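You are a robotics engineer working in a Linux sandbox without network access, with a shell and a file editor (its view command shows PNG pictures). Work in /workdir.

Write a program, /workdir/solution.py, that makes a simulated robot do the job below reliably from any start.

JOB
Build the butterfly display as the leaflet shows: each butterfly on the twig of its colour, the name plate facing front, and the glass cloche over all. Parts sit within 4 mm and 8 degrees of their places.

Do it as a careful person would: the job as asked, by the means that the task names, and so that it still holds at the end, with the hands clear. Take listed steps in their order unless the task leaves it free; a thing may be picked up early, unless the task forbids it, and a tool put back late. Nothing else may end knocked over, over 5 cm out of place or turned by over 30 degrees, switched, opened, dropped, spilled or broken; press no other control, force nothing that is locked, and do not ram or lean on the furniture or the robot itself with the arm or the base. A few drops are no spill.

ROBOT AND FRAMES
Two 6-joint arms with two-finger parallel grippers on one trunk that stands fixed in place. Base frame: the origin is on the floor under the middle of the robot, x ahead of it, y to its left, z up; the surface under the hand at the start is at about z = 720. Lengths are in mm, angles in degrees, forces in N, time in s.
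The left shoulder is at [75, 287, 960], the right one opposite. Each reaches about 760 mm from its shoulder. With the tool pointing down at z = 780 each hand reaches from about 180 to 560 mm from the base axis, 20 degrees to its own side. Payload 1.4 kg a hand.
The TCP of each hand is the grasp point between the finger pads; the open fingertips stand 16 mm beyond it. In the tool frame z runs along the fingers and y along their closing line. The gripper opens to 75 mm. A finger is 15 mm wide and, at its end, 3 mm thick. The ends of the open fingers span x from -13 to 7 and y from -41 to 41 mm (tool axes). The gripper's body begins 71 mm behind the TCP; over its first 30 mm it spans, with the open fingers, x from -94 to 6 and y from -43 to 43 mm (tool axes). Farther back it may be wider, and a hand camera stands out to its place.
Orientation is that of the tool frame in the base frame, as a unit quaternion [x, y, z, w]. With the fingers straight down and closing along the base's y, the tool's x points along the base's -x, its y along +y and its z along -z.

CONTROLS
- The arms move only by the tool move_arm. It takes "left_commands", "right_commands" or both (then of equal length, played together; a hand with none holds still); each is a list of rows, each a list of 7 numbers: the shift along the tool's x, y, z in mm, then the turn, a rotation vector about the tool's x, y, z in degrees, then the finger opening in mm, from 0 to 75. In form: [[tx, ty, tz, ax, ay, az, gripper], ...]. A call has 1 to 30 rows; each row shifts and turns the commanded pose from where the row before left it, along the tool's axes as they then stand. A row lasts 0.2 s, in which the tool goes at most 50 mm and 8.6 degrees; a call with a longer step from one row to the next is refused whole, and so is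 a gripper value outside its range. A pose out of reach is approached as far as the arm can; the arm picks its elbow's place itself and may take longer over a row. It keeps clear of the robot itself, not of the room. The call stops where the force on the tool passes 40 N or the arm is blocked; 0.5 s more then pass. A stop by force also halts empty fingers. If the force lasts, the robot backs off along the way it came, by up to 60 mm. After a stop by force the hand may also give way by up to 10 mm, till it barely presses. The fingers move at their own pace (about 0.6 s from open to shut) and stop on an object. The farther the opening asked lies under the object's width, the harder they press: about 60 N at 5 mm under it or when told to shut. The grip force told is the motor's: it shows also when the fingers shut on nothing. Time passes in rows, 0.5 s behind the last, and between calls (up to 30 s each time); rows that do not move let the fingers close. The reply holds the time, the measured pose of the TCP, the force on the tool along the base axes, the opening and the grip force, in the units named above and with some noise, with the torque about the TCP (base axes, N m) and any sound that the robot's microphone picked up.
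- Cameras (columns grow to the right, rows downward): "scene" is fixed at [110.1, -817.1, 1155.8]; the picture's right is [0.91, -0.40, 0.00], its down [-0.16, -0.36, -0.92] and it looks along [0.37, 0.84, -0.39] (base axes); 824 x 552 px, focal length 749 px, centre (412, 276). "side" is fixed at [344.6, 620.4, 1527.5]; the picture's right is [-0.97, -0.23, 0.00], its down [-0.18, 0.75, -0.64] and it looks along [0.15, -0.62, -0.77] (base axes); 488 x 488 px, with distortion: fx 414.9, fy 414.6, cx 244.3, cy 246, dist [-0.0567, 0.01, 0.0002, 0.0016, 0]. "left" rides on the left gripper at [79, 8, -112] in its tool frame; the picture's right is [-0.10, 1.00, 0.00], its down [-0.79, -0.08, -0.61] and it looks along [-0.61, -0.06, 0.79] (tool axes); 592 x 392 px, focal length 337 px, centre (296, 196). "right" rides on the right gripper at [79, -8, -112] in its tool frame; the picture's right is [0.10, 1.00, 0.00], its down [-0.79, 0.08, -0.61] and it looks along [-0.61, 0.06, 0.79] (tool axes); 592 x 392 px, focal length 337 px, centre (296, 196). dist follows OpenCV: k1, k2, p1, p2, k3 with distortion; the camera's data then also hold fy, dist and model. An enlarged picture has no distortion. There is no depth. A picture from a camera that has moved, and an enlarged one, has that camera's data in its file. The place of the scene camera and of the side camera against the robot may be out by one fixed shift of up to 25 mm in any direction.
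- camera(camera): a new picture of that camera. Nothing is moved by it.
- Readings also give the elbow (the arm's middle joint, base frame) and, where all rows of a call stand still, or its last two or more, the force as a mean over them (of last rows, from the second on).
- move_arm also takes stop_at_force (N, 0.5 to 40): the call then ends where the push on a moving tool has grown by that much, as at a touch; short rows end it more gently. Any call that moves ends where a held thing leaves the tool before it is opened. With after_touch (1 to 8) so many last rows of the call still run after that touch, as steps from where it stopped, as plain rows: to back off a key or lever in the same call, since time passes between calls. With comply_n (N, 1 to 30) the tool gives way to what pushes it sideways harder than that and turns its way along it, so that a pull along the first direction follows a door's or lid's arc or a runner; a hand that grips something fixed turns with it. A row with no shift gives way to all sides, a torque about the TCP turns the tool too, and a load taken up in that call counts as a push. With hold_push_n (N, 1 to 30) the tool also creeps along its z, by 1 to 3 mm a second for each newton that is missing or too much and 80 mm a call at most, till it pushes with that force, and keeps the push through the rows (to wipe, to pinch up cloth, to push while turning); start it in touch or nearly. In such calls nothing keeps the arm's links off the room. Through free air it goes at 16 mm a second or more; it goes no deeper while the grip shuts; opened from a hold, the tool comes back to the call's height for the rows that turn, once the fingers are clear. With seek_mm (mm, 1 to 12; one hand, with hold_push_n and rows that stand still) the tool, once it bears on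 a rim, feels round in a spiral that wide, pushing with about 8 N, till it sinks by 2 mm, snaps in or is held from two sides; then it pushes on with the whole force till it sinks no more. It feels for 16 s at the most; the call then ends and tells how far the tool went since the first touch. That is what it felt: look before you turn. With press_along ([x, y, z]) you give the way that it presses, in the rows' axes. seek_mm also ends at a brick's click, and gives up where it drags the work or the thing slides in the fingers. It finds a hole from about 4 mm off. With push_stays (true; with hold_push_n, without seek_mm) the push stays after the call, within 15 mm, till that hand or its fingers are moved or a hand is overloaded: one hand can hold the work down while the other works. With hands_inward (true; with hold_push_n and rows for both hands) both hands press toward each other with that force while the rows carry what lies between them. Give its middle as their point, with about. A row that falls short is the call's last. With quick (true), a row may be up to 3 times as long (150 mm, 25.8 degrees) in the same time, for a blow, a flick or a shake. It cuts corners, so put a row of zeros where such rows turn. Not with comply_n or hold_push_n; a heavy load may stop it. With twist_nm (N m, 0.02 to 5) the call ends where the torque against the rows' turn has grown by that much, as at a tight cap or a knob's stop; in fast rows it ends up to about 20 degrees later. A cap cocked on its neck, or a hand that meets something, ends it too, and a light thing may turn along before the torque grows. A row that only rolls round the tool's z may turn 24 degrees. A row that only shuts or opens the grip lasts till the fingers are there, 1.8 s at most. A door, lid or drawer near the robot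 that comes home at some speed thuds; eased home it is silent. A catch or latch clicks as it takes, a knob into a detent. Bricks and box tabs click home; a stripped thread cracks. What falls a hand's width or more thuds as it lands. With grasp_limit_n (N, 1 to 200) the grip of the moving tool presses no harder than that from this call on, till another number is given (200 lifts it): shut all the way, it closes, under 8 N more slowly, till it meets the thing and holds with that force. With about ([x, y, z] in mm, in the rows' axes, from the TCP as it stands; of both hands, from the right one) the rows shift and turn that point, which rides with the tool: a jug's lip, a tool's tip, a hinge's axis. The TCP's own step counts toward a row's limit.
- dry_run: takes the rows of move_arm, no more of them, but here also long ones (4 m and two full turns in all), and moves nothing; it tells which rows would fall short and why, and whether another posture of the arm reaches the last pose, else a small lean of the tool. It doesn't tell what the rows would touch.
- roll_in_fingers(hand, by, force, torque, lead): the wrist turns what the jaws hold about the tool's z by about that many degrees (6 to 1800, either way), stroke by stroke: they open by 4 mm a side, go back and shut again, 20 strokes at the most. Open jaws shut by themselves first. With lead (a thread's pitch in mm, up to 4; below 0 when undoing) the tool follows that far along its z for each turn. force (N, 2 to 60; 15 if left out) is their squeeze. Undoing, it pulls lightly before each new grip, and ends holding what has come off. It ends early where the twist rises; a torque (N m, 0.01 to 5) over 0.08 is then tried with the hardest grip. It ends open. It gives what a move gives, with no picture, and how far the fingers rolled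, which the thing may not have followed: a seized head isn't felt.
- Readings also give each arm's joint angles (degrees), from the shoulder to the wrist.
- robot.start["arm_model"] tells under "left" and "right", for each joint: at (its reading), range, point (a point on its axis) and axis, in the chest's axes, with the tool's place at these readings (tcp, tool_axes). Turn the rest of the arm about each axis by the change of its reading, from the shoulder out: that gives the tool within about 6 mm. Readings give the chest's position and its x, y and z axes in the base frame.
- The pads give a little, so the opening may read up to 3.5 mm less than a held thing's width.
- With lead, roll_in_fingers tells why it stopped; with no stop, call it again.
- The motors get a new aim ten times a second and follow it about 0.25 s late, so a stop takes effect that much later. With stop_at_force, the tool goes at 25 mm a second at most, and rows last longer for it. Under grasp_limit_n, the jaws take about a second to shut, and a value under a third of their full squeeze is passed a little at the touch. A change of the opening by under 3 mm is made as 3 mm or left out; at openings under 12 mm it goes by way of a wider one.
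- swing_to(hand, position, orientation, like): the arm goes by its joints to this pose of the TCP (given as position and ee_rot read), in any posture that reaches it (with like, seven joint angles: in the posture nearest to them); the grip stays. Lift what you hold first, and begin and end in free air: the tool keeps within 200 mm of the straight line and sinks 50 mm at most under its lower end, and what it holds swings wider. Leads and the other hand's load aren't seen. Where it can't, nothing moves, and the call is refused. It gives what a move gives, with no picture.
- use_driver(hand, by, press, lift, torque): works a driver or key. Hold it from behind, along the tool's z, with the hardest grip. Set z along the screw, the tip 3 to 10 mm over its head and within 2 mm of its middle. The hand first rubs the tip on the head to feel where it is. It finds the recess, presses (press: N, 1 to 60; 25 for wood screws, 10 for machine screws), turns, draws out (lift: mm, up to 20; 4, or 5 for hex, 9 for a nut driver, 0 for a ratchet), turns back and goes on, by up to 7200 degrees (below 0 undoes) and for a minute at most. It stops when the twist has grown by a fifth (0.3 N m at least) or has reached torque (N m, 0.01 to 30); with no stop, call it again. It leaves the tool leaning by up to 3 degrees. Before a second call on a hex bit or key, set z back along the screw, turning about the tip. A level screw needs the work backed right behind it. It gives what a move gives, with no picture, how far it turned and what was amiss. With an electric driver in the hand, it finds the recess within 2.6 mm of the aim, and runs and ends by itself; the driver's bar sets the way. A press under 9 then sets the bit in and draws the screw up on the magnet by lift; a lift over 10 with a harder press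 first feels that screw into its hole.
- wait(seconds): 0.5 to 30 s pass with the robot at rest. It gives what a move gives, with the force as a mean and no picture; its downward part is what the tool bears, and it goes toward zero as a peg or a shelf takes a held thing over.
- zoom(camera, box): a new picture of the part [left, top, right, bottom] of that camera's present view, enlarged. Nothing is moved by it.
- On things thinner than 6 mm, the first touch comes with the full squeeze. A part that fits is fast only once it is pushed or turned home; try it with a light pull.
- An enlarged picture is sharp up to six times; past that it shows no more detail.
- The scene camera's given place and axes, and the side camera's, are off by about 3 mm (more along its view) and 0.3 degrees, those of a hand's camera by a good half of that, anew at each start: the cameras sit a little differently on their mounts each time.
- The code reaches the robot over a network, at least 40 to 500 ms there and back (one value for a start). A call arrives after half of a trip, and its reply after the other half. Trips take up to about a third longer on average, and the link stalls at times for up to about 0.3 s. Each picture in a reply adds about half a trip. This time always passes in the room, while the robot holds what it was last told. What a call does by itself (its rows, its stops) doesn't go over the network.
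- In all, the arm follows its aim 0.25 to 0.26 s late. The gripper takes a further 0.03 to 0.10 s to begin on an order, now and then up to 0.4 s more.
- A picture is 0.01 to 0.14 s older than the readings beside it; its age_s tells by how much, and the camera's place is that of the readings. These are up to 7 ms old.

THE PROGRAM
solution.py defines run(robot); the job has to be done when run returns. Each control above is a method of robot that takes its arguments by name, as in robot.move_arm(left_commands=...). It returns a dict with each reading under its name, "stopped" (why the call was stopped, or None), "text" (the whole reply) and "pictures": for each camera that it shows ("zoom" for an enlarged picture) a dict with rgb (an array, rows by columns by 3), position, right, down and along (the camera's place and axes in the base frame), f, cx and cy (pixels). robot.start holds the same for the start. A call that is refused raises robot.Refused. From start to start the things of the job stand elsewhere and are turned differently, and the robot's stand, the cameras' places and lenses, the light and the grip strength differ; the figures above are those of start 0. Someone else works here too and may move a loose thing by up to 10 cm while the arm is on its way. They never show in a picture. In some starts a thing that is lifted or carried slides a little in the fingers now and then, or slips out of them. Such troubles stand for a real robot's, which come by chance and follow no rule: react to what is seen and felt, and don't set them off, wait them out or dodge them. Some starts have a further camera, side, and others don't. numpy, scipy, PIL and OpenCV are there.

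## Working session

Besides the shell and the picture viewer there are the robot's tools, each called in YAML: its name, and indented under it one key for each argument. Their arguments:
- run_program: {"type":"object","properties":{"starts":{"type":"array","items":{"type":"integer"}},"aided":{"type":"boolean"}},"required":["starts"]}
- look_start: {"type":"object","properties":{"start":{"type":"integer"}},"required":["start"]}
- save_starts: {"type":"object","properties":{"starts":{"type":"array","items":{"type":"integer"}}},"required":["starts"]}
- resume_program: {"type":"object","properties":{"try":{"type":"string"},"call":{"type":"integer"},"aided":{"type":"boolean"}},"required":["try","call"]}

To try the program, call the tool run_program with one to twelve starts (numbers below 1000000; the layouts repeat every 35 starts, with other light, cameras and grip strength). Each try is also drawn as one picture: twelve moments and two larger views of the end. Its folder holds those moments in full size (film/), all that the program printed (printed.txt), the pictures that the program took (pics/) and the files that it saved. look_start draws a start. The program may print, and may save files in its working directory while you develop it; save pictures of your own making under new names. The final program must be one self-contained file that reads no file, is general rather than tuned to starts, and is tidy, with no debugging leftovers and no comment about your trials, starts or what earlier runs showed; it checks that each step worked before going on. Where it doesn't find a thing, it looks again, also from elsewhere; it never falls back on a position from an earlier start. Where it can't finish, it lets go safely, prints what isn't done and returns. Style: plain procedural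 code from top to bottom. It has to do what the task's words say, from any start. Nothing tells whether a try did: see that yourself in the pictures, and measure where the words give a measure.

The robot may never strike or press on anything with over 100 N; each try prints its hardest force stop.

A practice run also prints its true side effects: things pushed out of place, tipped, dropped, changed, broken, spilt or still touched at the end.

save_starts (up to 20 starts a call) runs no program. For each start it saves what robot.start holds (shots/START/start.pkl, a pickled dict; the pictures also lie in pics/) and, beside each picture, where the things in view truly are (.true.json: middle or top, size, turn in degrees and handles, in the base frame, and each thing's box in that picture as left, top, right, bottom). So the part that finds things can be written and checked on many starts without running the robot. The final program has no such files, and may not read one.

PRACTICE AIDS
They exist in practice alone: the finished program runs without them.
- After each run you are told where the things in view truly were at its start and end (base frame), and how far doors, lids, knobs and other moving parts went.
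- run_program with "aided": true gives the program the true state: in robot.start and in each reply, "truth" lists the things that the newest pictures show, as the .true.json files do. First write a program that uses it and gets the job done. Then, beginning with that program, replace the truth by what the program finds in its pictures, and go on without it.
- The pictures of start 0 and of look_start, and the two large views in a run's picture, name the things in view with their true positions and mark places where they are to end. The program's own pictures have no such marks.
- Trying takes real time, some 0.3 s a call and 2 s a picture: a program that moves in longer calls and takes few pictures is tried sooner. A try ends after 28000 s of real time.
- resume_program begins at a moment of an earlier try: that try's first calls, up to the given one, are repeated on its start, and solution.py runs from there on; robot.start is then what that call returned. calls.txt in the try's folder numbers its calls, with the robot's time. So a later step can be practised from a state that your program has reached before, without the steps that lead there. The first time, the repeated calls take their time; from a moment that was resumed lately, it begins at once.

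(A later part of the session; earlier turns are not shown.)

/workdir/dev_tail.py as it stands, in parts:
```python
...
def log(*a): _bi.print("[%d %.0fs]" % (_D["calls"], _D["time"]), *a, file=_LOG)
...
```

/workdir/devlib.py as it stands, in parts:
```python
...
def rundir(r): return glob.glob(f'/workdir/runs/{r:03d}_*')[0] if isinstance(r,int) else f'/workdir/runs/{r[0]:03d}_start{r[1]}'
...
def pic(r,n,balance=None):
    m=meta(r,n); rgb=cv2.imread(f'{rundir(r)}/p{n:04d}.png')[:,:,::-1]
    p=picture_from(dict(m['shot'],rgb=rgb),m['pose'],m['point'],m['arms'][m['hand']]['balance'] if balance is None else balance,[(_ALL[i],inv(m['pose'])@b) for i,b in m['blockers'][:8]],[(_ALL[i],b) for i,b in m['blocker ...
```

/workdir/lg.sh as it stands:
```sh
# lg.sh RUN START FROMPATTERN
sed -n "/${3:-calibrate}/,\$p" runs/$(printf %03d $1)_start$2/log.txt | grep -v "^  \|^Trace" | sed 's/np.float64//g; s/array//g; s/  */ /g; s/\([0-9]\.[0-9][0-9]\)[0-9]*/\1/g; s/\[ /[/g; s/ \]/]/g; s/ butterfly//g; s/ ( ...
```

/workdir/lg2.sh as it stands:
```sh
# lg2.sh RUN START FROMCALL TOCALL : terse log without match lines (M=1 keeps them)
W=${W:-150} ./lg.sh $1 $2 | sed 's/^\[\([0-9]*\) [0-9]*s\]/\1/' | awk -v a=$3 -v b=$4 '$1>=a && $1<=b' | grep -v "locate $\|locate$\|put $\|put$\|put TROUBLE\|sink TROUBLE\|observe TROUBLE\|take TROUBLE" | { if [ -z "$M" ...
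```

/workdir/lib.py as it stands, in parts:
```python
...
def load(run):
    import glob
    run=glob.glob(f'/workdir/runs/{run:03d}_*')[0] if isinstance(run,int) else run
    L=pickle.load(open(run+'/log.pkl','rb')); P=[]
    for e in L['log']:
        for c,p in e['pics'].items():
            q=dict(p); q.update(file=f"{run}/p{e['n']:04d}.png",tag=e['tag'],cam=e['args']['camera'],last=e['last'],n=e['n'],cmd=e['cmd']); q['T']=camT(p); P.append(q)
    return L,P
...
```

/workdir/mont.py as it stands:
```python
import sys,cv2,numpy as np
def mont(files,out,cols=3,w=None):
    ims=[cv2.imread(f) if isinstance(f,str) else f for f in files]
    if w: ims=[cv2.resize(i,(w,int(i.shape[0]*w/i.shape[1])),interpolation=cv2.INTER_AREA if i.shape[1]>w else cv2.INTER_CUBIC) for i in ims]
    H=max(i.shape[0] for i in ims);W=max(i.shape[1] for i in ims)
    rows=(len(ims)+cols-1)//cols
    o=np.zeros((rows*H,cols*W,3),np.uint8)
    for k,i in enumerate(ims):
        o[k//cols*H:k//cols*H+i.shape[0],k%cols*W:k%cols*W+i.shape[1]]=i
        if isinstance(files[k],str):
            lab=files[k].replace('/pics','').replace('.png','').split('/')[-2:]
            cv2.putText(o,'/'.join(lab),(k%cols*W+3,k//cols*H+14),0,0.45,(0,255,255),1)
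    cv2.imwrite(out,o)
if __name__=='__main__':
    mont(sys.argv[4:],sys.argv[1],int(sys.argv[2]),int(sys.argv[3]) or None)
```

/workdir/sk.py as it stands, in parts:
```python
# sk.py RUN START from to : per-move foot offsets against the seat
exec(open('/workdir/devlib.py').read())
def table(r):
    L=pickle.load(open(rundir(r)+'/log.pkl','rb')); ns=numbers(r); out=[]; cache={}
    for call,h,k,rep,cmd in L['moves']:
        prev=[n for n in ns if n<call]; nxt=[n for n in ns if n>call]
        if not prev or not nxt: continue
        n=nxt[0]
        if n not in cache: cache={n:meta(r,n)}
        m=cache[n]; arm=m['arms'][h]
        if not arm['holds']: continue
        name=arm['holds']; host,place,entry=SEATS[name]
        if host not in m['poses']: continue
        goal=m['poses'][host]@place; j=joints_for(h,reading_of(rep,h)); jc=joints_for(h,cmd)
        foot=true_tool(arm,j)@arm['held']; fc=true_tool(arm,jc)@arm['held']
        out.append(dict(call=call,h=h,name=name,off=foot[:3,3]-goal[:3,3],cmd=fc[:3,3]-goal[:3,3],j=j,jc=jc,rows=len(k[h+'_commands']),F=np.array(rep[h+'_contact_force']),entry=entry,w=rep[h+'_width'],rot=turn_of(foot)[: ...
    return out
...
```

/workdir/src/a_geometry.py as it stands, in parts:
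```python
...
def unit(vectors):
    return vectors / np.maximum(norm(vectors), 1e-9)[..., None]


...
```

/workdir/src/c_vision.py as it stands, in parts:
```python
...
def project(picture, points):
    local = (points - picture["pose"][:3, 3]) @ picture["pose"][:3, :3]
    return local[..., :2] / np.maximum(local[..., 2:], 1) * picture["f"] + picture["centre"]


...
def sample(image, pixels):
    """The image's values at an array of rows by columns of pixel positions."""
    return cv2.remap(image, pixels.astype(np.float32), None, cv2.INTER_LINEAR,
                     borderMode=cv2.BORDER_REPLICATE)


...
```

View /workdir/v/b.png

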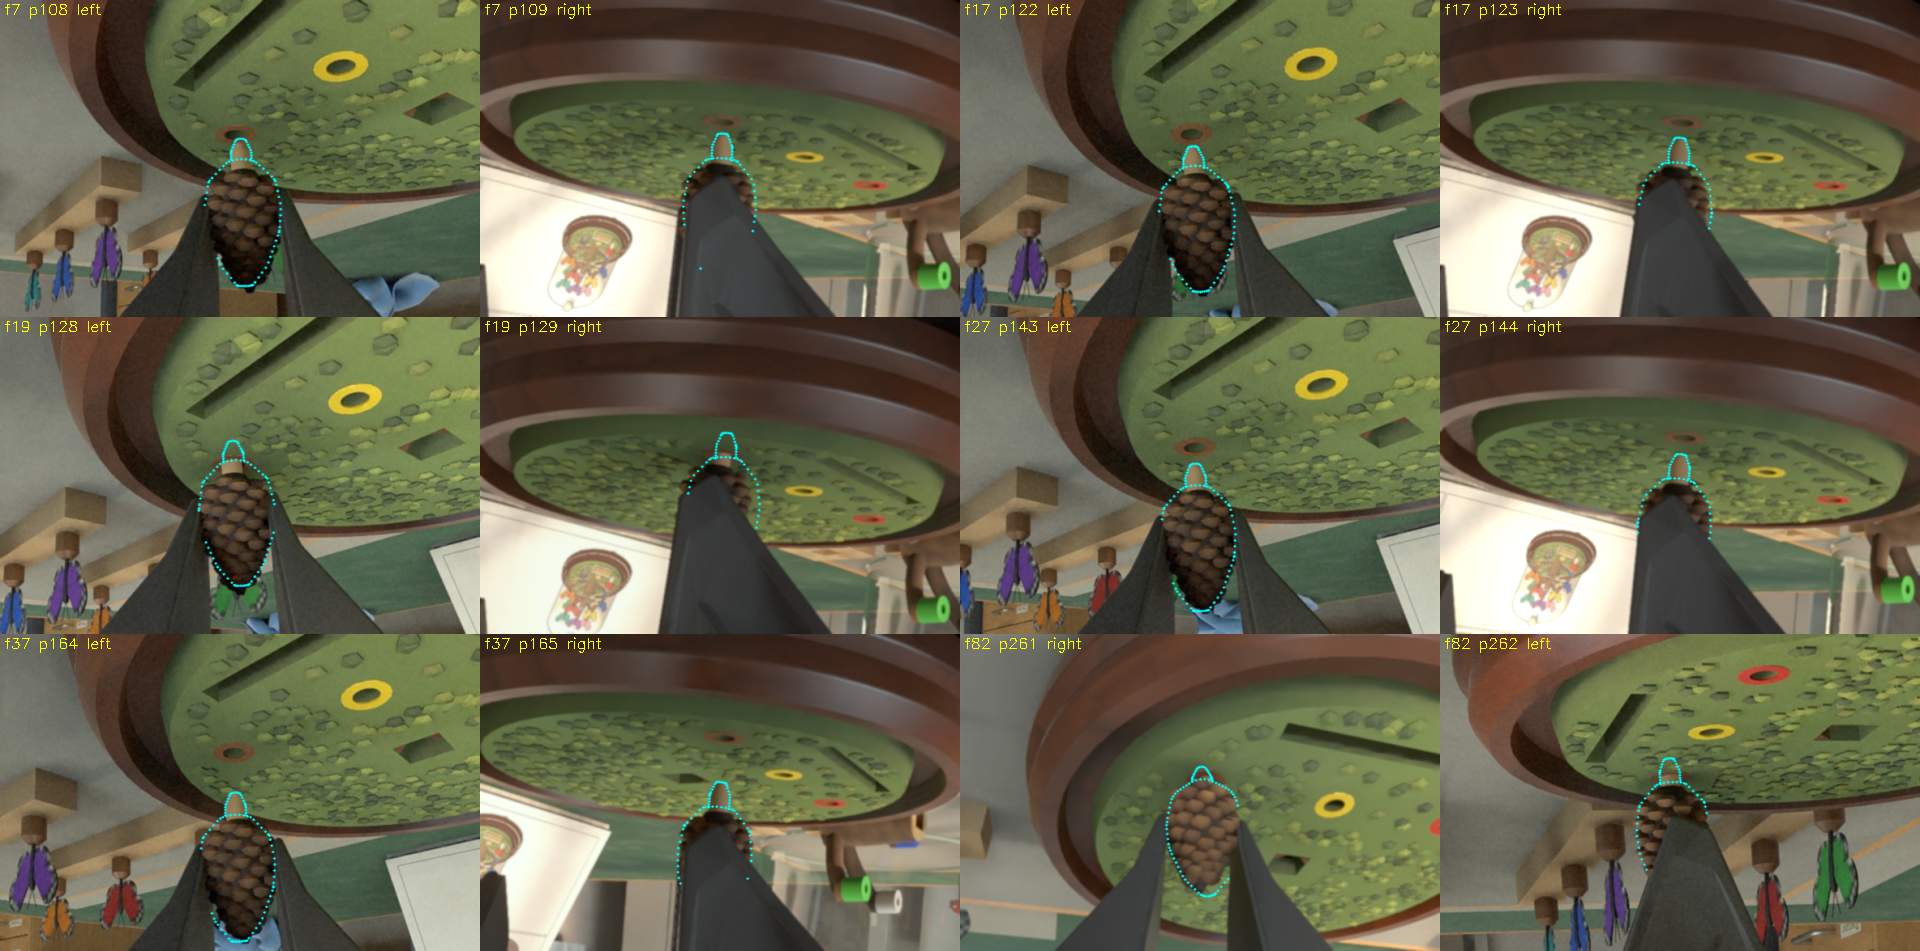

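View /workdir/v/a.png

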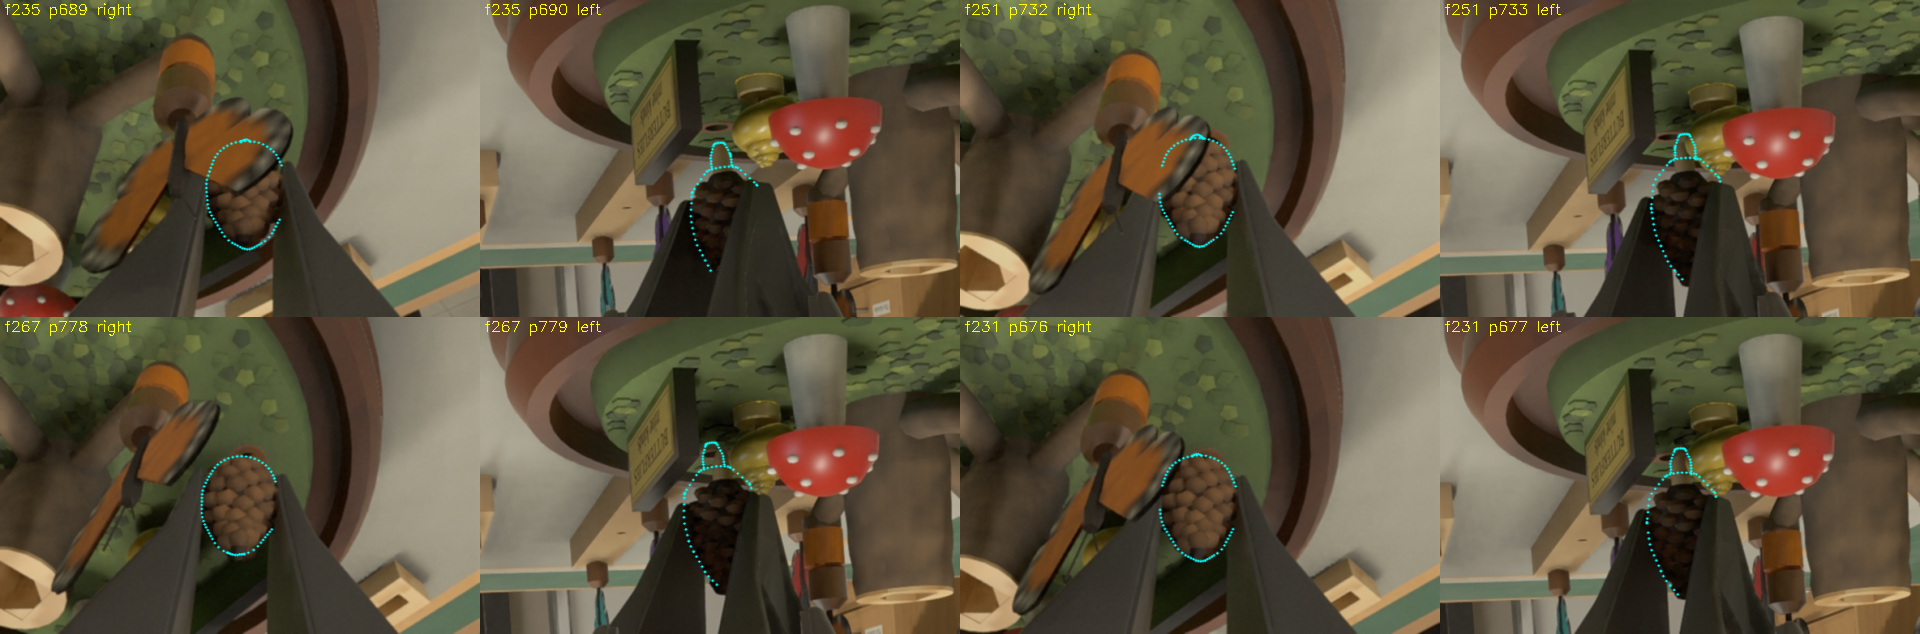

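```bash
cd /workdir && cat > prof.py <<'EOF'
# prof.py RUN START fit:view ... : rectified profile views in the part's frame
exec(open('/workdir/devlib.py').read())
out=[]; H=float(os.environ.get('H',50)); Wd=float(os.environ.get('WD',16)); k=12
for it in sys.argv[1:]:
    a,b,f,v=map(int,it.split(':')); r=(a,b); L=pickle.load(open(rundir(r)+'/log.pkl','rb'))
    call,ns,bodies,cams=L['fits'][f]; p=pic(r,ns[v]); p['pose']=cams[v]; T=bodies[0]['pose']
    z=T[:3,2]; view=unit(p['pose'][:3,3]-T[:3,3]); x=unit(np.cross(z,view))
    U,V=np.meshgrid(np.arange(-Wd,Wd,1/k),np.arange(H,-4,-1/k))
    px=project(p,T[:3,3]+U[...,None]*x+V[...,None]*z)
    I=np.clip(np.maximum(np.exp(sample(p['log'],px))-.04,0)[:,:,::-1]**.6*290,0,255).astype('u1').copy()
    for u in range(-int(Wd)//5*5+5,int(Wd),5):
        for w in range(0,int(H),5): cv2.circle(I,(int((u+Wd)*k),int((H-w)*k)),2,(0,255,255) if w%10==0 else (255,255,0),-1)
    cv2.putText(I,'%s el%.0f'%(it,np.degrees(np.arcsin(view@z))),(4,14),0,.5,(0,255,255),1); out.append(I)
cv2.imwrite('v/a.png',np.hstack(out))
EOF
python3 prof.py 20:18:17:0 20:18:27:0 20:18:37:0 20:15:235:1 20:0:7:1
```

```text
(no output)
```

View /workdir/v/a.png

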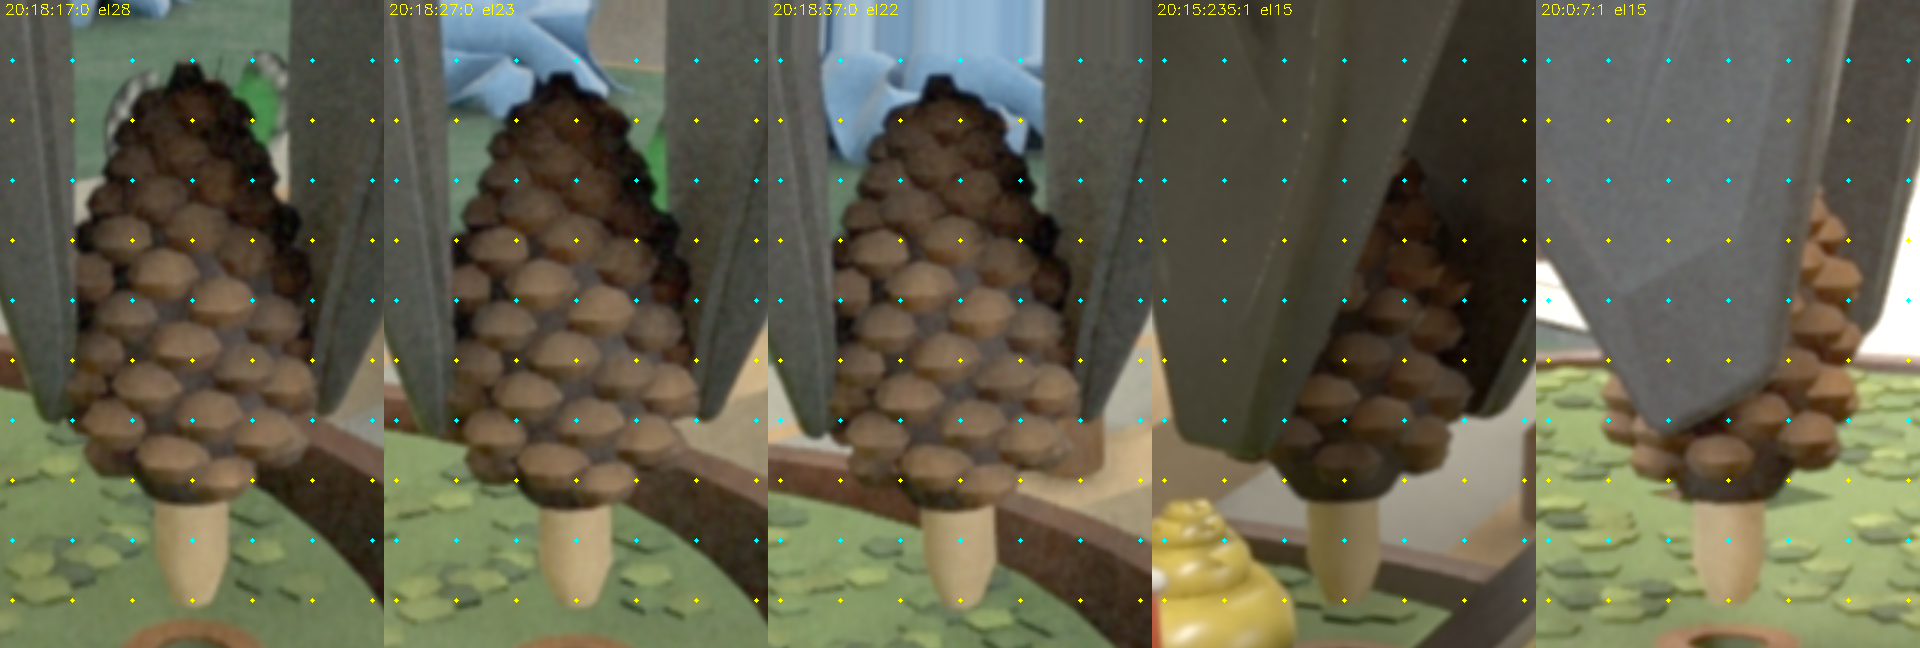

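```bash
cd /workdir && H=30 WD=13 python3 prof.py 20:18:19:0 20:18:19:1 20:18:29:0 20:18:35:0 20:18:35:1 20:18:53:0; python3 sk.py 20 18 124 128 145 156 176 189 | sed 's/  */ /g; s/\[ /[/g; s/lag.*F/F/'; M=1 ./lg2.sh 20 18 129 129;  M=1 ./lg2.sh 20 18 157 157
```

```text
124 l fir c 2 cmd [-0.8 -1.3 10.5] at [0.1 -0.2 12.7] F [-2 2 1] t0.5
125 l fir c 1 cmd [-1.1 -1.3 8.4] at [-0.6 -0. 10.8] F [0 1 0] t0.5
126 l fir c 2 cmd [-0.8 -1.5 -0.4] at [-0.4 -0.8 4.6] F [-1 1 0] t0.4
127 l fir c 1 cmd [-0.8 -1.1 -2.5] at [-0.1 -0.5 2.6] F [0 -1 0] t0.4
145 l fir c 5 cmd [0.5 -0. 11.2] at [-0.4 0.9 8. ] F [4 -2 0] t0.3
146 l fir c 1 cmd [-0. -1.6 12.6] at [-1.5 -0.8 8.1] F [-1 2 0] t0.3
147 l fir c 1 cmd [0.3 -1.9 14. ] at [-1.3 -0.8 8.5] F [-1 0 -1] t0.3
148 l fir c 2 cmd [0.6 -2.3 7.4] at [-0.2 -2.7 9.9] F [6 -6 -2] t0.5
149 l fir c 2 cmd [-0.1 -1.1 1. ] at [0. -1.4 5. ] F [1 -1 0] t0.6
150 l fir c 1 cmd [-0.1 -0.3 -0.8] at [-0.1 -1.3 4.6] F [1 1 2] t0.6
153 l fir c 1 cmd [-0.4 0.7 -5.4] at [0.7 -0.7 3.9] F [-2 0 3] t0.6
154 l fir c 1 cmd [-1. 1.3 -8.6] at [-0.1 -1.4 3.5] F [-6 4 6] t0.6
155 l fir c 1 cmd [-1.5 1.7 -10.7] at [0.6 -0.9 3.8] F [0 -1 5] t0.7
176 l fir c 3 cmd [2.6 2.9 8.8] at [2.4 2. 10.9] F [-10 7 1] t1.0
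177 l fir c 1 cmd [1.8 2.7 8.2] at [2. 2. 9.5] F [-4 4 1] t0.1
178 l fir c 1 cmd [1.1 2.2 8.5] at [1.5 1.3 10.4] F [0 1 1] t0.1
179 l fir c 1 cmd [0.4 1.8 8.3] at [1.4 1.1 10.3] F [0 1 0] t0.1
180 l fir c 1 cmd [-0.3 1.4 8. ] at [1. 0.7 10. ] F [0 0 0] t0.1
181 l fir c 1 cmd [-1. 1. 8.] at [0.7 0.5 10. ] F [-1 0 0] t0.2
182 l fir c 1 cmd [-1.6 0.6 8. ] at [-0.6 1. 8.2] F [4 -3 0] t0.2
183 l fir c 1 cmd [-1.2 -0.1 9.4] at [-0.6 -0.6 10.3] F [0 1 0] t0.0
184 l fir c 2 cmd [-0.6 0.5 1. ] at [0.3 -1. 4.8] F [-1 1 0] t0.1
185 l fir c 1 cmd [-0.8 1.4 -1.3] at [-0.5 0.1 1.1] F [-1 2 0] t0.2
188 l fir c 1 cmd [-0.5 1.1 -2.4] at [-0.7 0.1 0.2] F [-1 0 0] t0.2
129 registered #18 [128, 129] base s0.91 yaw 0.0 [1.4 1.5 -0.2] [0.3 -0.8 2.]
129 match #19 [128, 129] fir cone [-34.7 -42.1 -6.3 -1.2 -0.7 -1.7] d[-0.6 1.3 -0.9 -0.9 -0.5 -1.7] r0.36 s0.30
129 match #20 [128, 129] fir cone [-36.8 -41.8 -2.5 -0.5 11.9 -6.3] d[-2.7 1.6 2.9 -0.2 12. -6.4] r0.39 s0.34
129 match #21 [128, 129] fir cone [-32.2 -39.6 -6.8 10.5 4.1 -13.9] d[1.9 3.9 -1.4 10.8 4.3 -13.9] r0.41 s0.37
129 match #22 [128, 129] fir cone [-35.5 -44.5 -1.5 3.1 2.9 -14.3] d[-1.4 -1.1 3.9 3.4 3.1 -14.4] r0.48 s0.45
129 match #23 [128, 129] fir cone [-38. -47.4 -1.7 -6. 7.6 -28.8] d[-3.9 -4. 3.6 -5.7 7.7 -28.8] r0.39 s0.34
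129 observe off [-1.5 -1.5 6.5 3.1 2.9 -14.3] drift [1.4 1.5 -0.3]
157 registered #34 [156, 157] base s0.92 yaw 0.0 [0.7 0.8 0.2] [0.2 -1.1 1.9]
157 match #35 [156, 157] fir cone [-33.7 -43.2 -2.5 2. 1.3 -3.] d[-0.1 1. 0.8 2.7 1.6 -2.8] r0.52 s0.49
157 observe off [0.3 -0.2 5.5 2. 1.3 -3.] drift [0.7 0.8 0.2]
```

View /workdir/v/a.png

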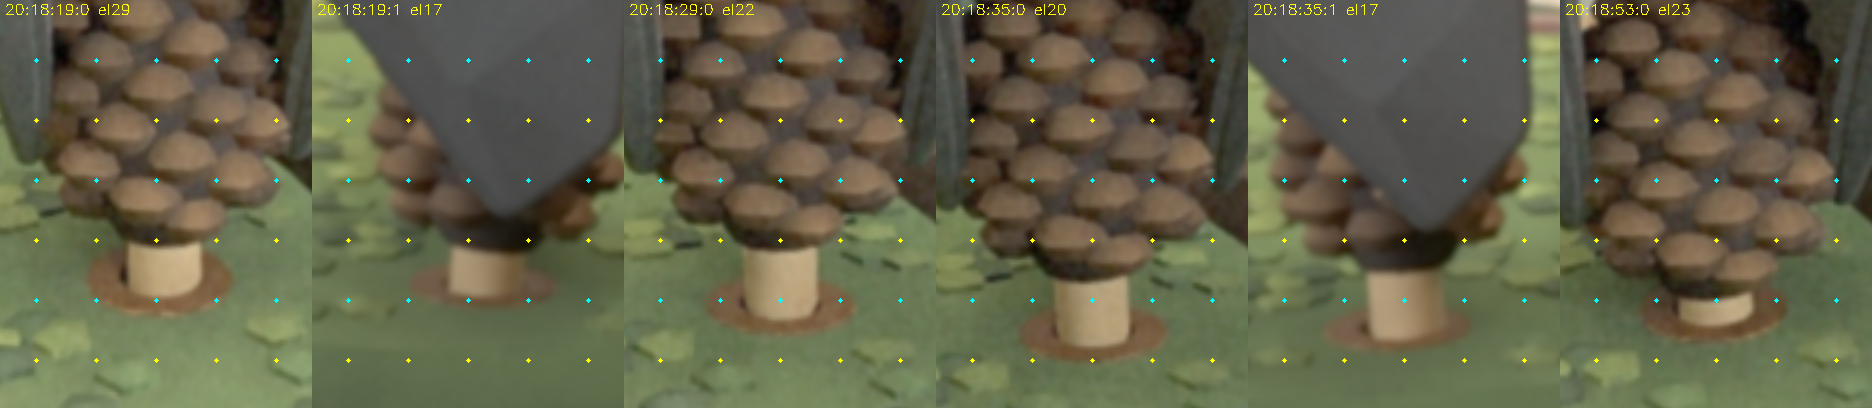

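```bash
cd /workdir && wc -l src/*.py && cat src/a_geometry.py src/b_shapes.py
```

```text
  196 src/a_geometry.py
  220 src/b_shapes.py
  311 src/c_vision.py
  229 src/d_motion.py
  145 src/e_looking.py
  261 src/f_finding.py
  220 src/g_planning.py
  288 src/h_handling.py
   85 src/z_main.py
 1955 total
"""Builds the butterfly display: ornaments and name plate, lower branch, four
butterflies, upper branch, five butterflies, glass cloche.

Lengths are in mm and angles in degrees. Poses are 4x4 matrices in the table
frame: its origin is the middle of the moss as first seen, x points away from
the name plate's slot and z up.
"""
import itertools

import cv2
import numpy as np
from scipy.spatial import ConvexHull, cKDTree
from scipy.spatial.transform import Rotation

HANDS = ("left", "right")
OTHER = {"left": "right", "right": "left"}
UP = np.array([0.0, 0.0, 1.0])
MOSS_HEIGHT, TRAY, TABLE = 765.0, -36.0, -45.0


class Trouble(Exception):
    """A step did not work; the text says how."""


# ---------------------------------------------------------------- geometry

def turn(vector):
    return Rotation.from_rotvec(np.radians(vector)).as_matrix()


def turn_of(matrix):
    return np.degrees(Rotation.from_matrix(matrix[..., :3, :3]).as_rotvec())


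def frame(rotation=np.eye(3), position=(0, 0, 0)):
    rotation, position = np.asarray(rotation), np.asarray(position)
    shape = np.broadcast_shapes(rotation.shape[:-2], position.shape[:-1])
    pose = np.zeros(shape + (4, 4))
    pose[..., :3, :3], pose[..., :3, 3], pose[..., 3, 3] = rotation, position, 1
    return pose


def shift(*position):
    return frame(position=position if len(position) == 3 else position[0])


def spin(axis, angle):
    """Pose turned about coordinate axis 0, 1 or 2; angle may be an array."""
    angle = np.radians(angle)
    pose = np.tile(np.eye(4), np.shape(angle) + (1, 1))
    a, b = (axis + 1) % 3, (axis + 2) % 3
    pose[..., a, a] = pose[..., b, b] = np.cos(angle)
    pose[..., b, a] = np.sin(angle)
    pose[..., a, b] = -np.sin(angle)
    return pose


def twist(vector):
    return frame(turn(vector[3:6]), vector[:3])


def inv(pose):
    return np.linalg.inv(pose)


def apply(pose, points):
    return np.asarray(points, float) @ pose[:3, :3].T + pose[:3, 3]


def norm(vectors):
    return np.sqrt(np.einsum("...i,...i", vectors, vectors))


def unit(vectors):
    return vectors / np.maximum(norm(vectors), 1e-9)[..., None]


def tilt_of(pose):
    return np.degrees(np.arccos(np.clip(pose[..., 2, 2], -1, 1)))


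def heading(vector):
    return np.degrees(np.arctan2(vector[1], vector[0]))


def wrap(angle):
    return (angle + 180) % 360 - 180


def swing(start, end):
    """The least rotation that takes one direction to another."""
    axis = np.cross(start, end) + [1e-9, 0, 0]
    angle = np.degrees(np.arctan2(norm(axis), np.sum(start * end, axis=-1)))
    return turn(unit(axis) * angle[..., None])


def between(start, end, share):
    rotation = start[:3, :3] @ turn(turn_of(inv(start) @ end) * share)
    return frame(rotation, start[:3, 3] + share * (end[:3, 3] - start[:3, 3]))


def pointing(yaw, pitch=0.0, roll=0.0):
    """Tool axes with the fingers down, then pitched toward the heading yaw."""
    return spin(2, yaw) @ spin(1, -np.asarray(pitch)) @ spin(0, roll) @ spin(1, 180)


def least_squares(residuals, start, rounds, soft):
    """Gauss-Newton fit that discounts residuals beyond soft after two rounds."""
    values = np.array(start, float)
    for index in range(rounds):
        now = residuals(values)
        slopes = np.array([(residuals(values + step) - now) * 1e3
                           for step in np.eye(len(values)) * 1e-3])
        weights = 1 / (1 + (now / soft) ** 2 * (index > 1))
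        values -= np.linalg.solve(slopes * weights @ slopes.T, slopes @ (weights * now))
    return values


# -------------------------------------------------------------- kinematics

SHOULDER = {"left": (60, 300, 960.1), "right": (60, -300, 960.1)}
WRIST_TO_TOOL = shift(166.3, 0, -44) @ spin(1, 90)
JOINT_LOW = np.array([-110, -88, 2, -88, -88, -118])
JOINT_HIGH = np.array([110, 118, 175, 88, 88, 118])
LINK_MASSES = ((1, 1.5, (0, 0, 132)), (2, 1.0, (122, 0, 30)), (3, 0.45, (74, 0, 40)),
               (4, 0.4, (35, 0, 0)), (6, 0.6, (-40, 0, -90)))
JOINT_FLEX = np.array([0, 0.04, 0.02, 0.36, 0.7, 0])
JOINT_PLAY = np.array([0, 0.1, 0, 0.08, 0.08, 0.04])
FIRST_JOINT_PLAY = 0.1


def links(hand, joints):
    """Frames of the six links and of the tool, in the robot's frame."""
    q = np.moveaxis(np.asarray(joints, float), -1, 0)
    steps = [shift(SHOULDER[hand]) @ spin(2, q[0]), shift(20, 0, 0) @ spin(1, q[1]),
             shift(0, 0, 264) @ spin(1, q[2] - 90), shift(245, 0, 60) @ spin(1, q[3]),
             shift(74, 0, 0) @ spin(2, q[4]), spin(0, q[5]), WRIST_TO_TOOL]
    return list(itertools.accumulate(steps, np.matmul))


def joints_for(hand, poses):
    """Elbow-up joint angles for tool poses in the robot's frame; NaN beyond reach."""
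    wrist = poses @ inv(WRIST_TO_TOOL)
    x, y, z = np.moveaxis(wrist[..., :3, 3] - SHOULDER[hand], -1, 0)
    first = np.degrees(np.arctan2(y, x))
    local = spin(2, -first) @ wrist
    fifth = np.degrees(np.arcsin(np.clip(local[..., 1, 0], -1, 1)))
    sixth = np.degrees(np.arctan2(-local[..., 1, 2], local[..., 1, 1]))
    dip = np.arctan2(-local[..., 2, 0], local[..., 0, 0])
    dip = np.where(dip < -np.pi / 2, dip + 2 * np.pi, dip)
    out, up = np.hypot(x, y) - 20 - 74 * np.cos(dip), z + 74 * np.sin(dip)
    span, forearm = np.hypot(out, up), np.hypot(245, 60)
    with np.errstate(invalid="ignore"):
        at_shoulder = np.arccos((264 ** 2 + span ** 2 - forearm ** 2) / (2 * 264 * span))
        at_elbow = np.arccos((264 ** 2 + forearm ** 2 - span ** 2) / (2 * 264 * forearm))
    second = np.degrees(np.arctan2(out, up) - at_shoulder)
    third = 180 - np.degrees(at_elbow - np.arctan2(60, 245))
    fourth = np.degrees(dip) - second - third + 90
    return np.stack([first, second, third, fourth, fifth, sixth], axis=-1)


def joint_room(joints):
    """Degrees to the nearest joint limit; the elbow ends where the arm is straight."""
    room = np.minimum(joints - JOINT_LOW, JOINT_HIGH - joints).min(axis=-1)
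    return np.nan_to_num(np.minimum(room, (joints[..., 2] - 24) / 3), nan=-99)


def sag(hand, joints, load):
    """How far the links hang below the motors' angles under their weight and a load (kg)."""
    frames = links(hand, joints)
    torques = np.zeros(np.shape(joints))
    for link, mass, middle in LINK_MASSES + ((6, load, (0, 0, 0)),):
        place = frames[link] @ np.r_[middle, 1]
        for joint, axis in enumerate((2, 1, 1, 1, 2, 0)[:link + 1]):
            arm, way = place - frames[joint][..., 3], frames[joint][..., axis]
            lever = arm[..., 0] * way[..., 1] - arm[..., 1] * way[..., 0]
            torques[..., joint] += lever * mass * 0.00981
    return JOINT_FLEX * torques + JOINT_PLAY * np.tanh(torques / 0.05)


def true_tool(arm, joints):
    """Where the tool truly is in the table frame at these motor angles."""
    bent = joints + arm["offsets"] + sag(arm["hand"], joints, arm["load"])
    bent[..., 0] += arm["play"]
    return arm["mount"] @ links(arm["hand"], bent)[-1]


def rough_joints(arm, poses):
    return joints_for(arm["hand"], inv(arm["mount"]) @ poses) - arm["offsets"]


def motor_joints(arm, pose):
    """The motor angles that bring the tool to this pose of the table frame."""
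    joints = rough_joints(arm, pose)
    joints[0] -= arm["play"]
    return joints - sag(arm["hand"], joints, arm["load"])


# ------------------------------------------------------------------ shapes

def thinned(points, spacing):
    """Indices of about one point for each cube of that size."""
    return np.unique(np.round(points[:, :3] / spacing), axis=0, return_index=True)[1]


def solid(points, colour=None, spacing=2.0, rough=0.0):
    """A convex piece with its planes and with samples of its edges and its skin.

    rough tells by how many mm the real outline may differ from the piece's.
    """
    hull = ConvexHull(points)
    edges, skin = [], []
    for face, corners in enumerate(hull.simplices):
        normal, (a, b, c) = hull.equations[face, :3], hull.points[corners]
        count = int(max(norm(b - a), norm(c - a)) / spacing * 1.5) + 2
        u, v = np.array(np.triu_indices(count + 1)) / count
        spots = a + np.outer(u, b - a) + np.outer(1 - v, c - a)
        skin.append(np.c_[spots, np.tile(normal, (len(spots), 1))])
        for corner, other in enumerate(hull.neighbors[face]):
            beside = hull.equations[other, :3]
            if other > face and normal @ beside < 0.9999:
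                start, end = hull.points[np.delete(corners, corner)]
                count = int(norm(end - start) / spacing) + 1
                edges += [np.r_[start + (end - start) * share, unit(end - start), normal, beside]
                          for share in (np.arange(count) + 0.5) / count]
    skin, corners = np.concatenate(skin), hull.points[hull.vertices]
    middle = (corners.min(axis=0) + corners.max(axis=0)) / 2
    return dict(planes=np.unique(hull.equations.round(4), axis=0), corners=corners,
                middle=np.r_[middle, 1], size=norm(corners - middle).max(), colour=colour, rough=rough,
                edges=np.array(edges), skin=skin[thinned(skin, spacing)])


def ring(radius, height, at=(0, 0), sides=24):
    angles = np.arange(sides) * 2 * np.pi / sides
    return np.c_[at[0] + radius * np.cos(angles), at[1] + radius * np.sin(angles),
                 np.full(sides, height)]


def lathe(profile, colour=None, at=(0, 0), sides=24, spacing=2.0, rough=0.0):
    """A round piece from (radius, height) pairs."""
    return solid(np.concatenate([ring(*step, at, sides) for step in profile]), colour, spacing, rough)


def disc(radius, height, colour, at=(0, 0)):
    return lathe([(radius, height - 0.03), (radius, height + 0.03)], colour, at)


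def box(xs, ys, zs, colour=None, spacing=2.0):
    return solid(list(itertools.product(xs, ys, zs)), colour, spacing)


def prism(outline, heights, colour):
    return solid([(*corner, height) for corner in outline for height in heights], colour)


def depth_in(piece, points):
    """How far points lie inside a piece; below zero they lie outside."""
    return -(points @ piece["planes"][:, :3].T + piece["planes"][:, 3]).max(axis=1)


def shape(pieces):
    """Joins pieces and keeps the samples that no other piece covers."""
    joined = dict(pieces=pieces)
    for kind, cover in (("edges", 0.1), ("skin", 0.01)):
        samples = np.concatenate([piece[kind] for piece in pieces])
        owner = np.repeat(np.arange(len(pieces)), [len(piece[kind]) for piece in pieces])
        bare = np.max([depth_in(piece, samples[:, :3]) for piece in pieces], axis=0) < cover
        joined[kind], joined[kind + "_owner"] = samples[bare], owner[bare]
    joined["colours"] = np.array([piece["colour"] or "" for piece in pieces])
    joined["rough"] = np.array([piece["rough"] if piece["colour"] else np.inf for piece in pieces])
    corners = np.concatenate([piece["corners"] for piece in pieces])
    joined["middle"] = (corners.min(axis=0) + corners.max(axis=0)) / 2
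    joined["radius"] = norm(corners - joined["middle"]).max()
    joined["hull"] = solid(corners[thinned(corners, 3)], spacing=50)
    joined["cloud"] = joined["skin"][thinned(joined["skin"], 2.5 + joined["radius"] / 150), :3]
    return joined


def key_outline(half):
    """The branches' pegs and sockets: a square with two corners cut off."""
    return np.array([(1, 1), (1, -1), (-0.29, -1), (-1, -0.29), (-1, 0.29), (-0.29, 1)]) * half


def polar(radius, angle):
    return radius * np.array([np.cos(np.radians(angle)), np.sin(np.radians(angle))])


LOWER_SLEEVES = {"green": (48, -32, 46.8), "white": (48, 32, 46.8),
                 "orange": (52, -90, 46.8), "blue": (52, 90, 46.8)}
UPPER_SLEEVES = {"purple": (0, 0, 70), "teal": (40, -58, 50.4), "pink": (40, 58, 50.4),
                 "red": (40, -132, 50.4), "yellow": (40, 132, 50.4)}
RINGS = {"fir cone": (-34, -43), "toadstool": (-34, 43), "snail": (-34, 0)}
SLOT_X, TRUNK_X = -59.55, 4.0


def branch_shape(trunk, sleeves):
    pieces = trunk + [prism(key_outline(6.5), (0, 12.5), "wood")]
    for colour, (radius, angle, top) in sleeves.items():
        at = polar(radius, angle)
        pieces += [lathe([(6.1, top - 12), (6.1, top)], colour, at),
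                   disc(2.4, top, "hole", at),
                   lathe([(5.9, top - 15.5), (5.9, top - 12)], None, at, 12)]
        if radius:
            joints = [apply(spin(2, angle) @ shift(out, 0, height) @ spin(1, 70), ring(size, 0, sides=10))
                      for out, height, size in ((8, top - 26, 5.3), (radius / 2 + 3, top - 21.5, 4.5),
                                                (radius, top - 13, 3.4))]
            pieces += [solid(np.r_[joints[0], joints[1]], "twig", 3, 0.8),
                       solid(np.r_[joints[1], joints[2]], "twig", 3, 0.8)]
    return shape(pieces)


def butterfly_shape(colour):
    fore = [(1, 39.4), (1, 41.5), (12.1, 57.2), (15.5, 56.7), (18.7, 55), (21, 52.2), (22.2, 48.5),
            (21.8, 45), (20.3, 41.8), (17.8, 39.3)]
    hind = [(1, 41), (2.6, 28.5), (6.5, 27.4), (10.3, 28.3), (13.3, 30.5), (15.2, 33.7), (15.4, 37),
            (14.3, 41)]
    patch = [(2, 36), (4, 30.5), (9, 31), (16.5, 43), (17, 49), (11, 52.5), (2, 41.5)]
    pieces = [lathe([(6, 12), (6, 21.5), (2.7, 25.5)], "brown"),
              lathe([(1.3, 0), (2, 3), (2, 12.5)], "pin", sides=12, spacing=1),
              lathe([(0.9, 25), (1.7, 43), (1.1, 48.3)], "black", sides=8, rough=0.2)]
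    for side in (-1, 1):
        for corners, half, shade, rough in ((fore, 0.35, "wing", 0.4), (hind, 0.2, "wing", 0.4),
                                            (patch, 0.4, colour, np.inf)):
            corners = [(x, side * y, z) for y, z in corners for x in (-half, half)]
            pieces.append(solid(corners, shade, rough=rough))
    return shape(pieces)


def ornament_shape(*pieces):
    return shape([*pieces, lathe([(1.6, 0), (3, 3.5), (3, 8.5)], "wood", sides=16, spacing=1)])


def base_shape():
    pieces = [lathe([(73.1, 0), (76, -12)], "moss", sides=90, spacing=6),
              lathe([(100, TRAY), (100, -20), (93, -4)], "mahogany", sides=36, spacing=4, rough=np.inf),
              box((SLOT_X - 3, SLOT_X + 3), (-28.5, 28.5), (-0.03, 0.03), "hole"),
              box((TRUNK_X - 6.9, TRUNK_X + 6.9), (-6.9, 6.9), (-0.03, 0.03), "hole")]
    for at, colour in zip(RINGS.values(), ("brown", "red", "yellow")):
        pieces += [disc(6.16, 0.15, colour, at), disc(3.27, 0.18, "hole", at)]
    return shape(pieces)


def tray_shape():
    """The tray's rim, with the racks and stands that are fixed on it."""
    racks = [((x - 11, x + 11), (y - 95, y + 95), -20) for x, y in RACKS]
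    stands = [((x - 20, x + 20), (y - 20, y + 20), -20) for x, y in STANDS.values()]
    rest = [((-152, -128), (-37, 37), -23), ((-111, -89), (265, 415), -22)]
    rims = [((x, x + 6), (-436, 442), -30) for x in (-168, 130)]
    rims += [((-168, 136), (y, y + 6), -30) for y in (-436, 436)]
    holes = [disc(2.4, -20, "hole", at) for at in RACK_HOLES] + [box((-143, -137), (-28.5, 28.5), (-23.03, -22.97), "hole")]
    holes += [box((x - 6.9, x + 6.9), (y - 6.9, y + 6.9), (-20.03, -19.97), "hole") for x, y in STANDS.values()]
    return shape([box(xs, ys, (TRAY - 1, top), "wood", 3) for xs, ys, top in racks + stands + rest + rims] + holes)


RACKS = ((55, -215), (-20, -260), (-95, -305))
RACK_HOLES = [(x, y + step) for x, y in RACKS for step in (-75, 0, 75)]
STANDS = {"lower branch": (-85, 190), "upper branch": (75, 180)}
SHAPES = {
    "base": base_shape(),
    "tray": tray_shape(),
    "fir cone": ornament_shape(lathe([(5, 8), (9.7, 13.5), (10.9, 21), (10.2, 28), (6.5, 37.5), (2.3, 43)],
                                     "scales", rough=0.7)),
    "toadstool": ornament_shape(lathe([(12.5, 30), (12.3, 33), (9.8, 37), (5, 40), (1, 41)], "red"),
                                lathe([(6.8, 8), (5.4, 30.5)], "stem")),
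    "snail": ornament_shape(lathe([(5.5, 13.5), (8.4, 16), (9.2, 19), (8.2, 22), (1.2, 31)], "shell",
                                  rough=1.2),
                            lathe([(6, 8), (6, 12.5)], "olive")),
    "name plate": shape([box((-2.5, 2.5), (-28, 28), (0, 29), "black"),
                         box((-2.53, -2.47), (-25, 25), (10, 27), "gold")]),
    "lower branch": branch_shape([lathe([(14.3, 12), (13.8, 38), (12.8, 64)], "bark", spacing=3, rough=0.3),
                                  disc(12.7, 64, "wood"),
                                  prism(key_outline(6.9), (64, 64.06), "hole")], LOWER_SLEEVES),
    "upper branch": branch_shape([lathe([(12.8, 12), (10.8, 33), (8.3, 54.5)], "bark", spacing=3, rough=0.4)],
                                 UPPER_SLEEVES),
    "cloche": shape([lathe([(7, 190), (13, 195), (13, 207), (6, 212.5)], "knob", rough=0.4),
                     lathe([(81.75, 0.47), (81.75, 0.53)], "rim", sides=90, spacing=4),
                     lathe([(83, 1), (83, 128), (77, 149), (59, 167), (32, 179), (5, 183)], None,
                           sides=36, spacing=5)]),
    **{colour + " butterfly": butterfly_shape(colour) for colour in (*LOWER_SLEEVES, *UPPER_SLEEVES)},
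}


def finger_pieces(side):
    """One finger with its slide, shut, in the tool's frame."""
    cuts = [(16, -6, 3), (0, -22, 8), (-30, -50, 21), (-57, -96, 28), (-85, -96, 28)]
    return [solid([(x, side * y, z) for z, back, thick in cuts[first:last]
                   for x in (back, 6.5) for y in (0, thick)], spacing=8)
            for first, last in ((0, 2), (1, 3), (2, 4), (3, 5))]


FINGERS = {side: finger_pieces(side) for side in (-1, 1)}
PALM = [box((-96, 7), (-45, 45), (-100, -68), spacing=12),
        lathe([(30, -85), (30, -195)], at=(-43, 0), sides=10, spacing=12),
        box((62, 104), (-28, 28), (-143, -96), spacing=12),
        box((-20, 70), (-14, 14), (-133, -107), spacing=12)]
ARM_PIECES = {2: box((-35, 280), (-38, 38), (-20, 95), spacing=16),
              3: box((-35, 110), (-38, 38), (-35, 75), spacing=16)}


def hand_pieces(opening):
    """The gripper's pieces, each with its place in the tool's frame."""
    fingers = [(piece, shift(0, side * opening / 2, 0)) for side in FINGERS for piece in FINGERS[side]]
    return fingers + [(piece, np.eye(4)) for piece in PALM]


def arm_pieces(arm, joints, opening):
    """The pieces of a whole arm, each with its place in the table frame."""
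    frames = links(arm["hand"], joints + arm["offsets"])
    tool = true_tool(arm, joints)
    return ([(piece, tool @ place) for piece, place in hand_pieces(opening)]
            + [(piece, arm["mount"] @ frames[link]) for link, piece in ARM_PIECES.items()])


def placed_pieces(name, pose):
    """The pieces of a thing that hide what is behind them."""
    return [(piece, pose) for piece in SHAPES[name]["pieces"] if name != "cloche"]
```

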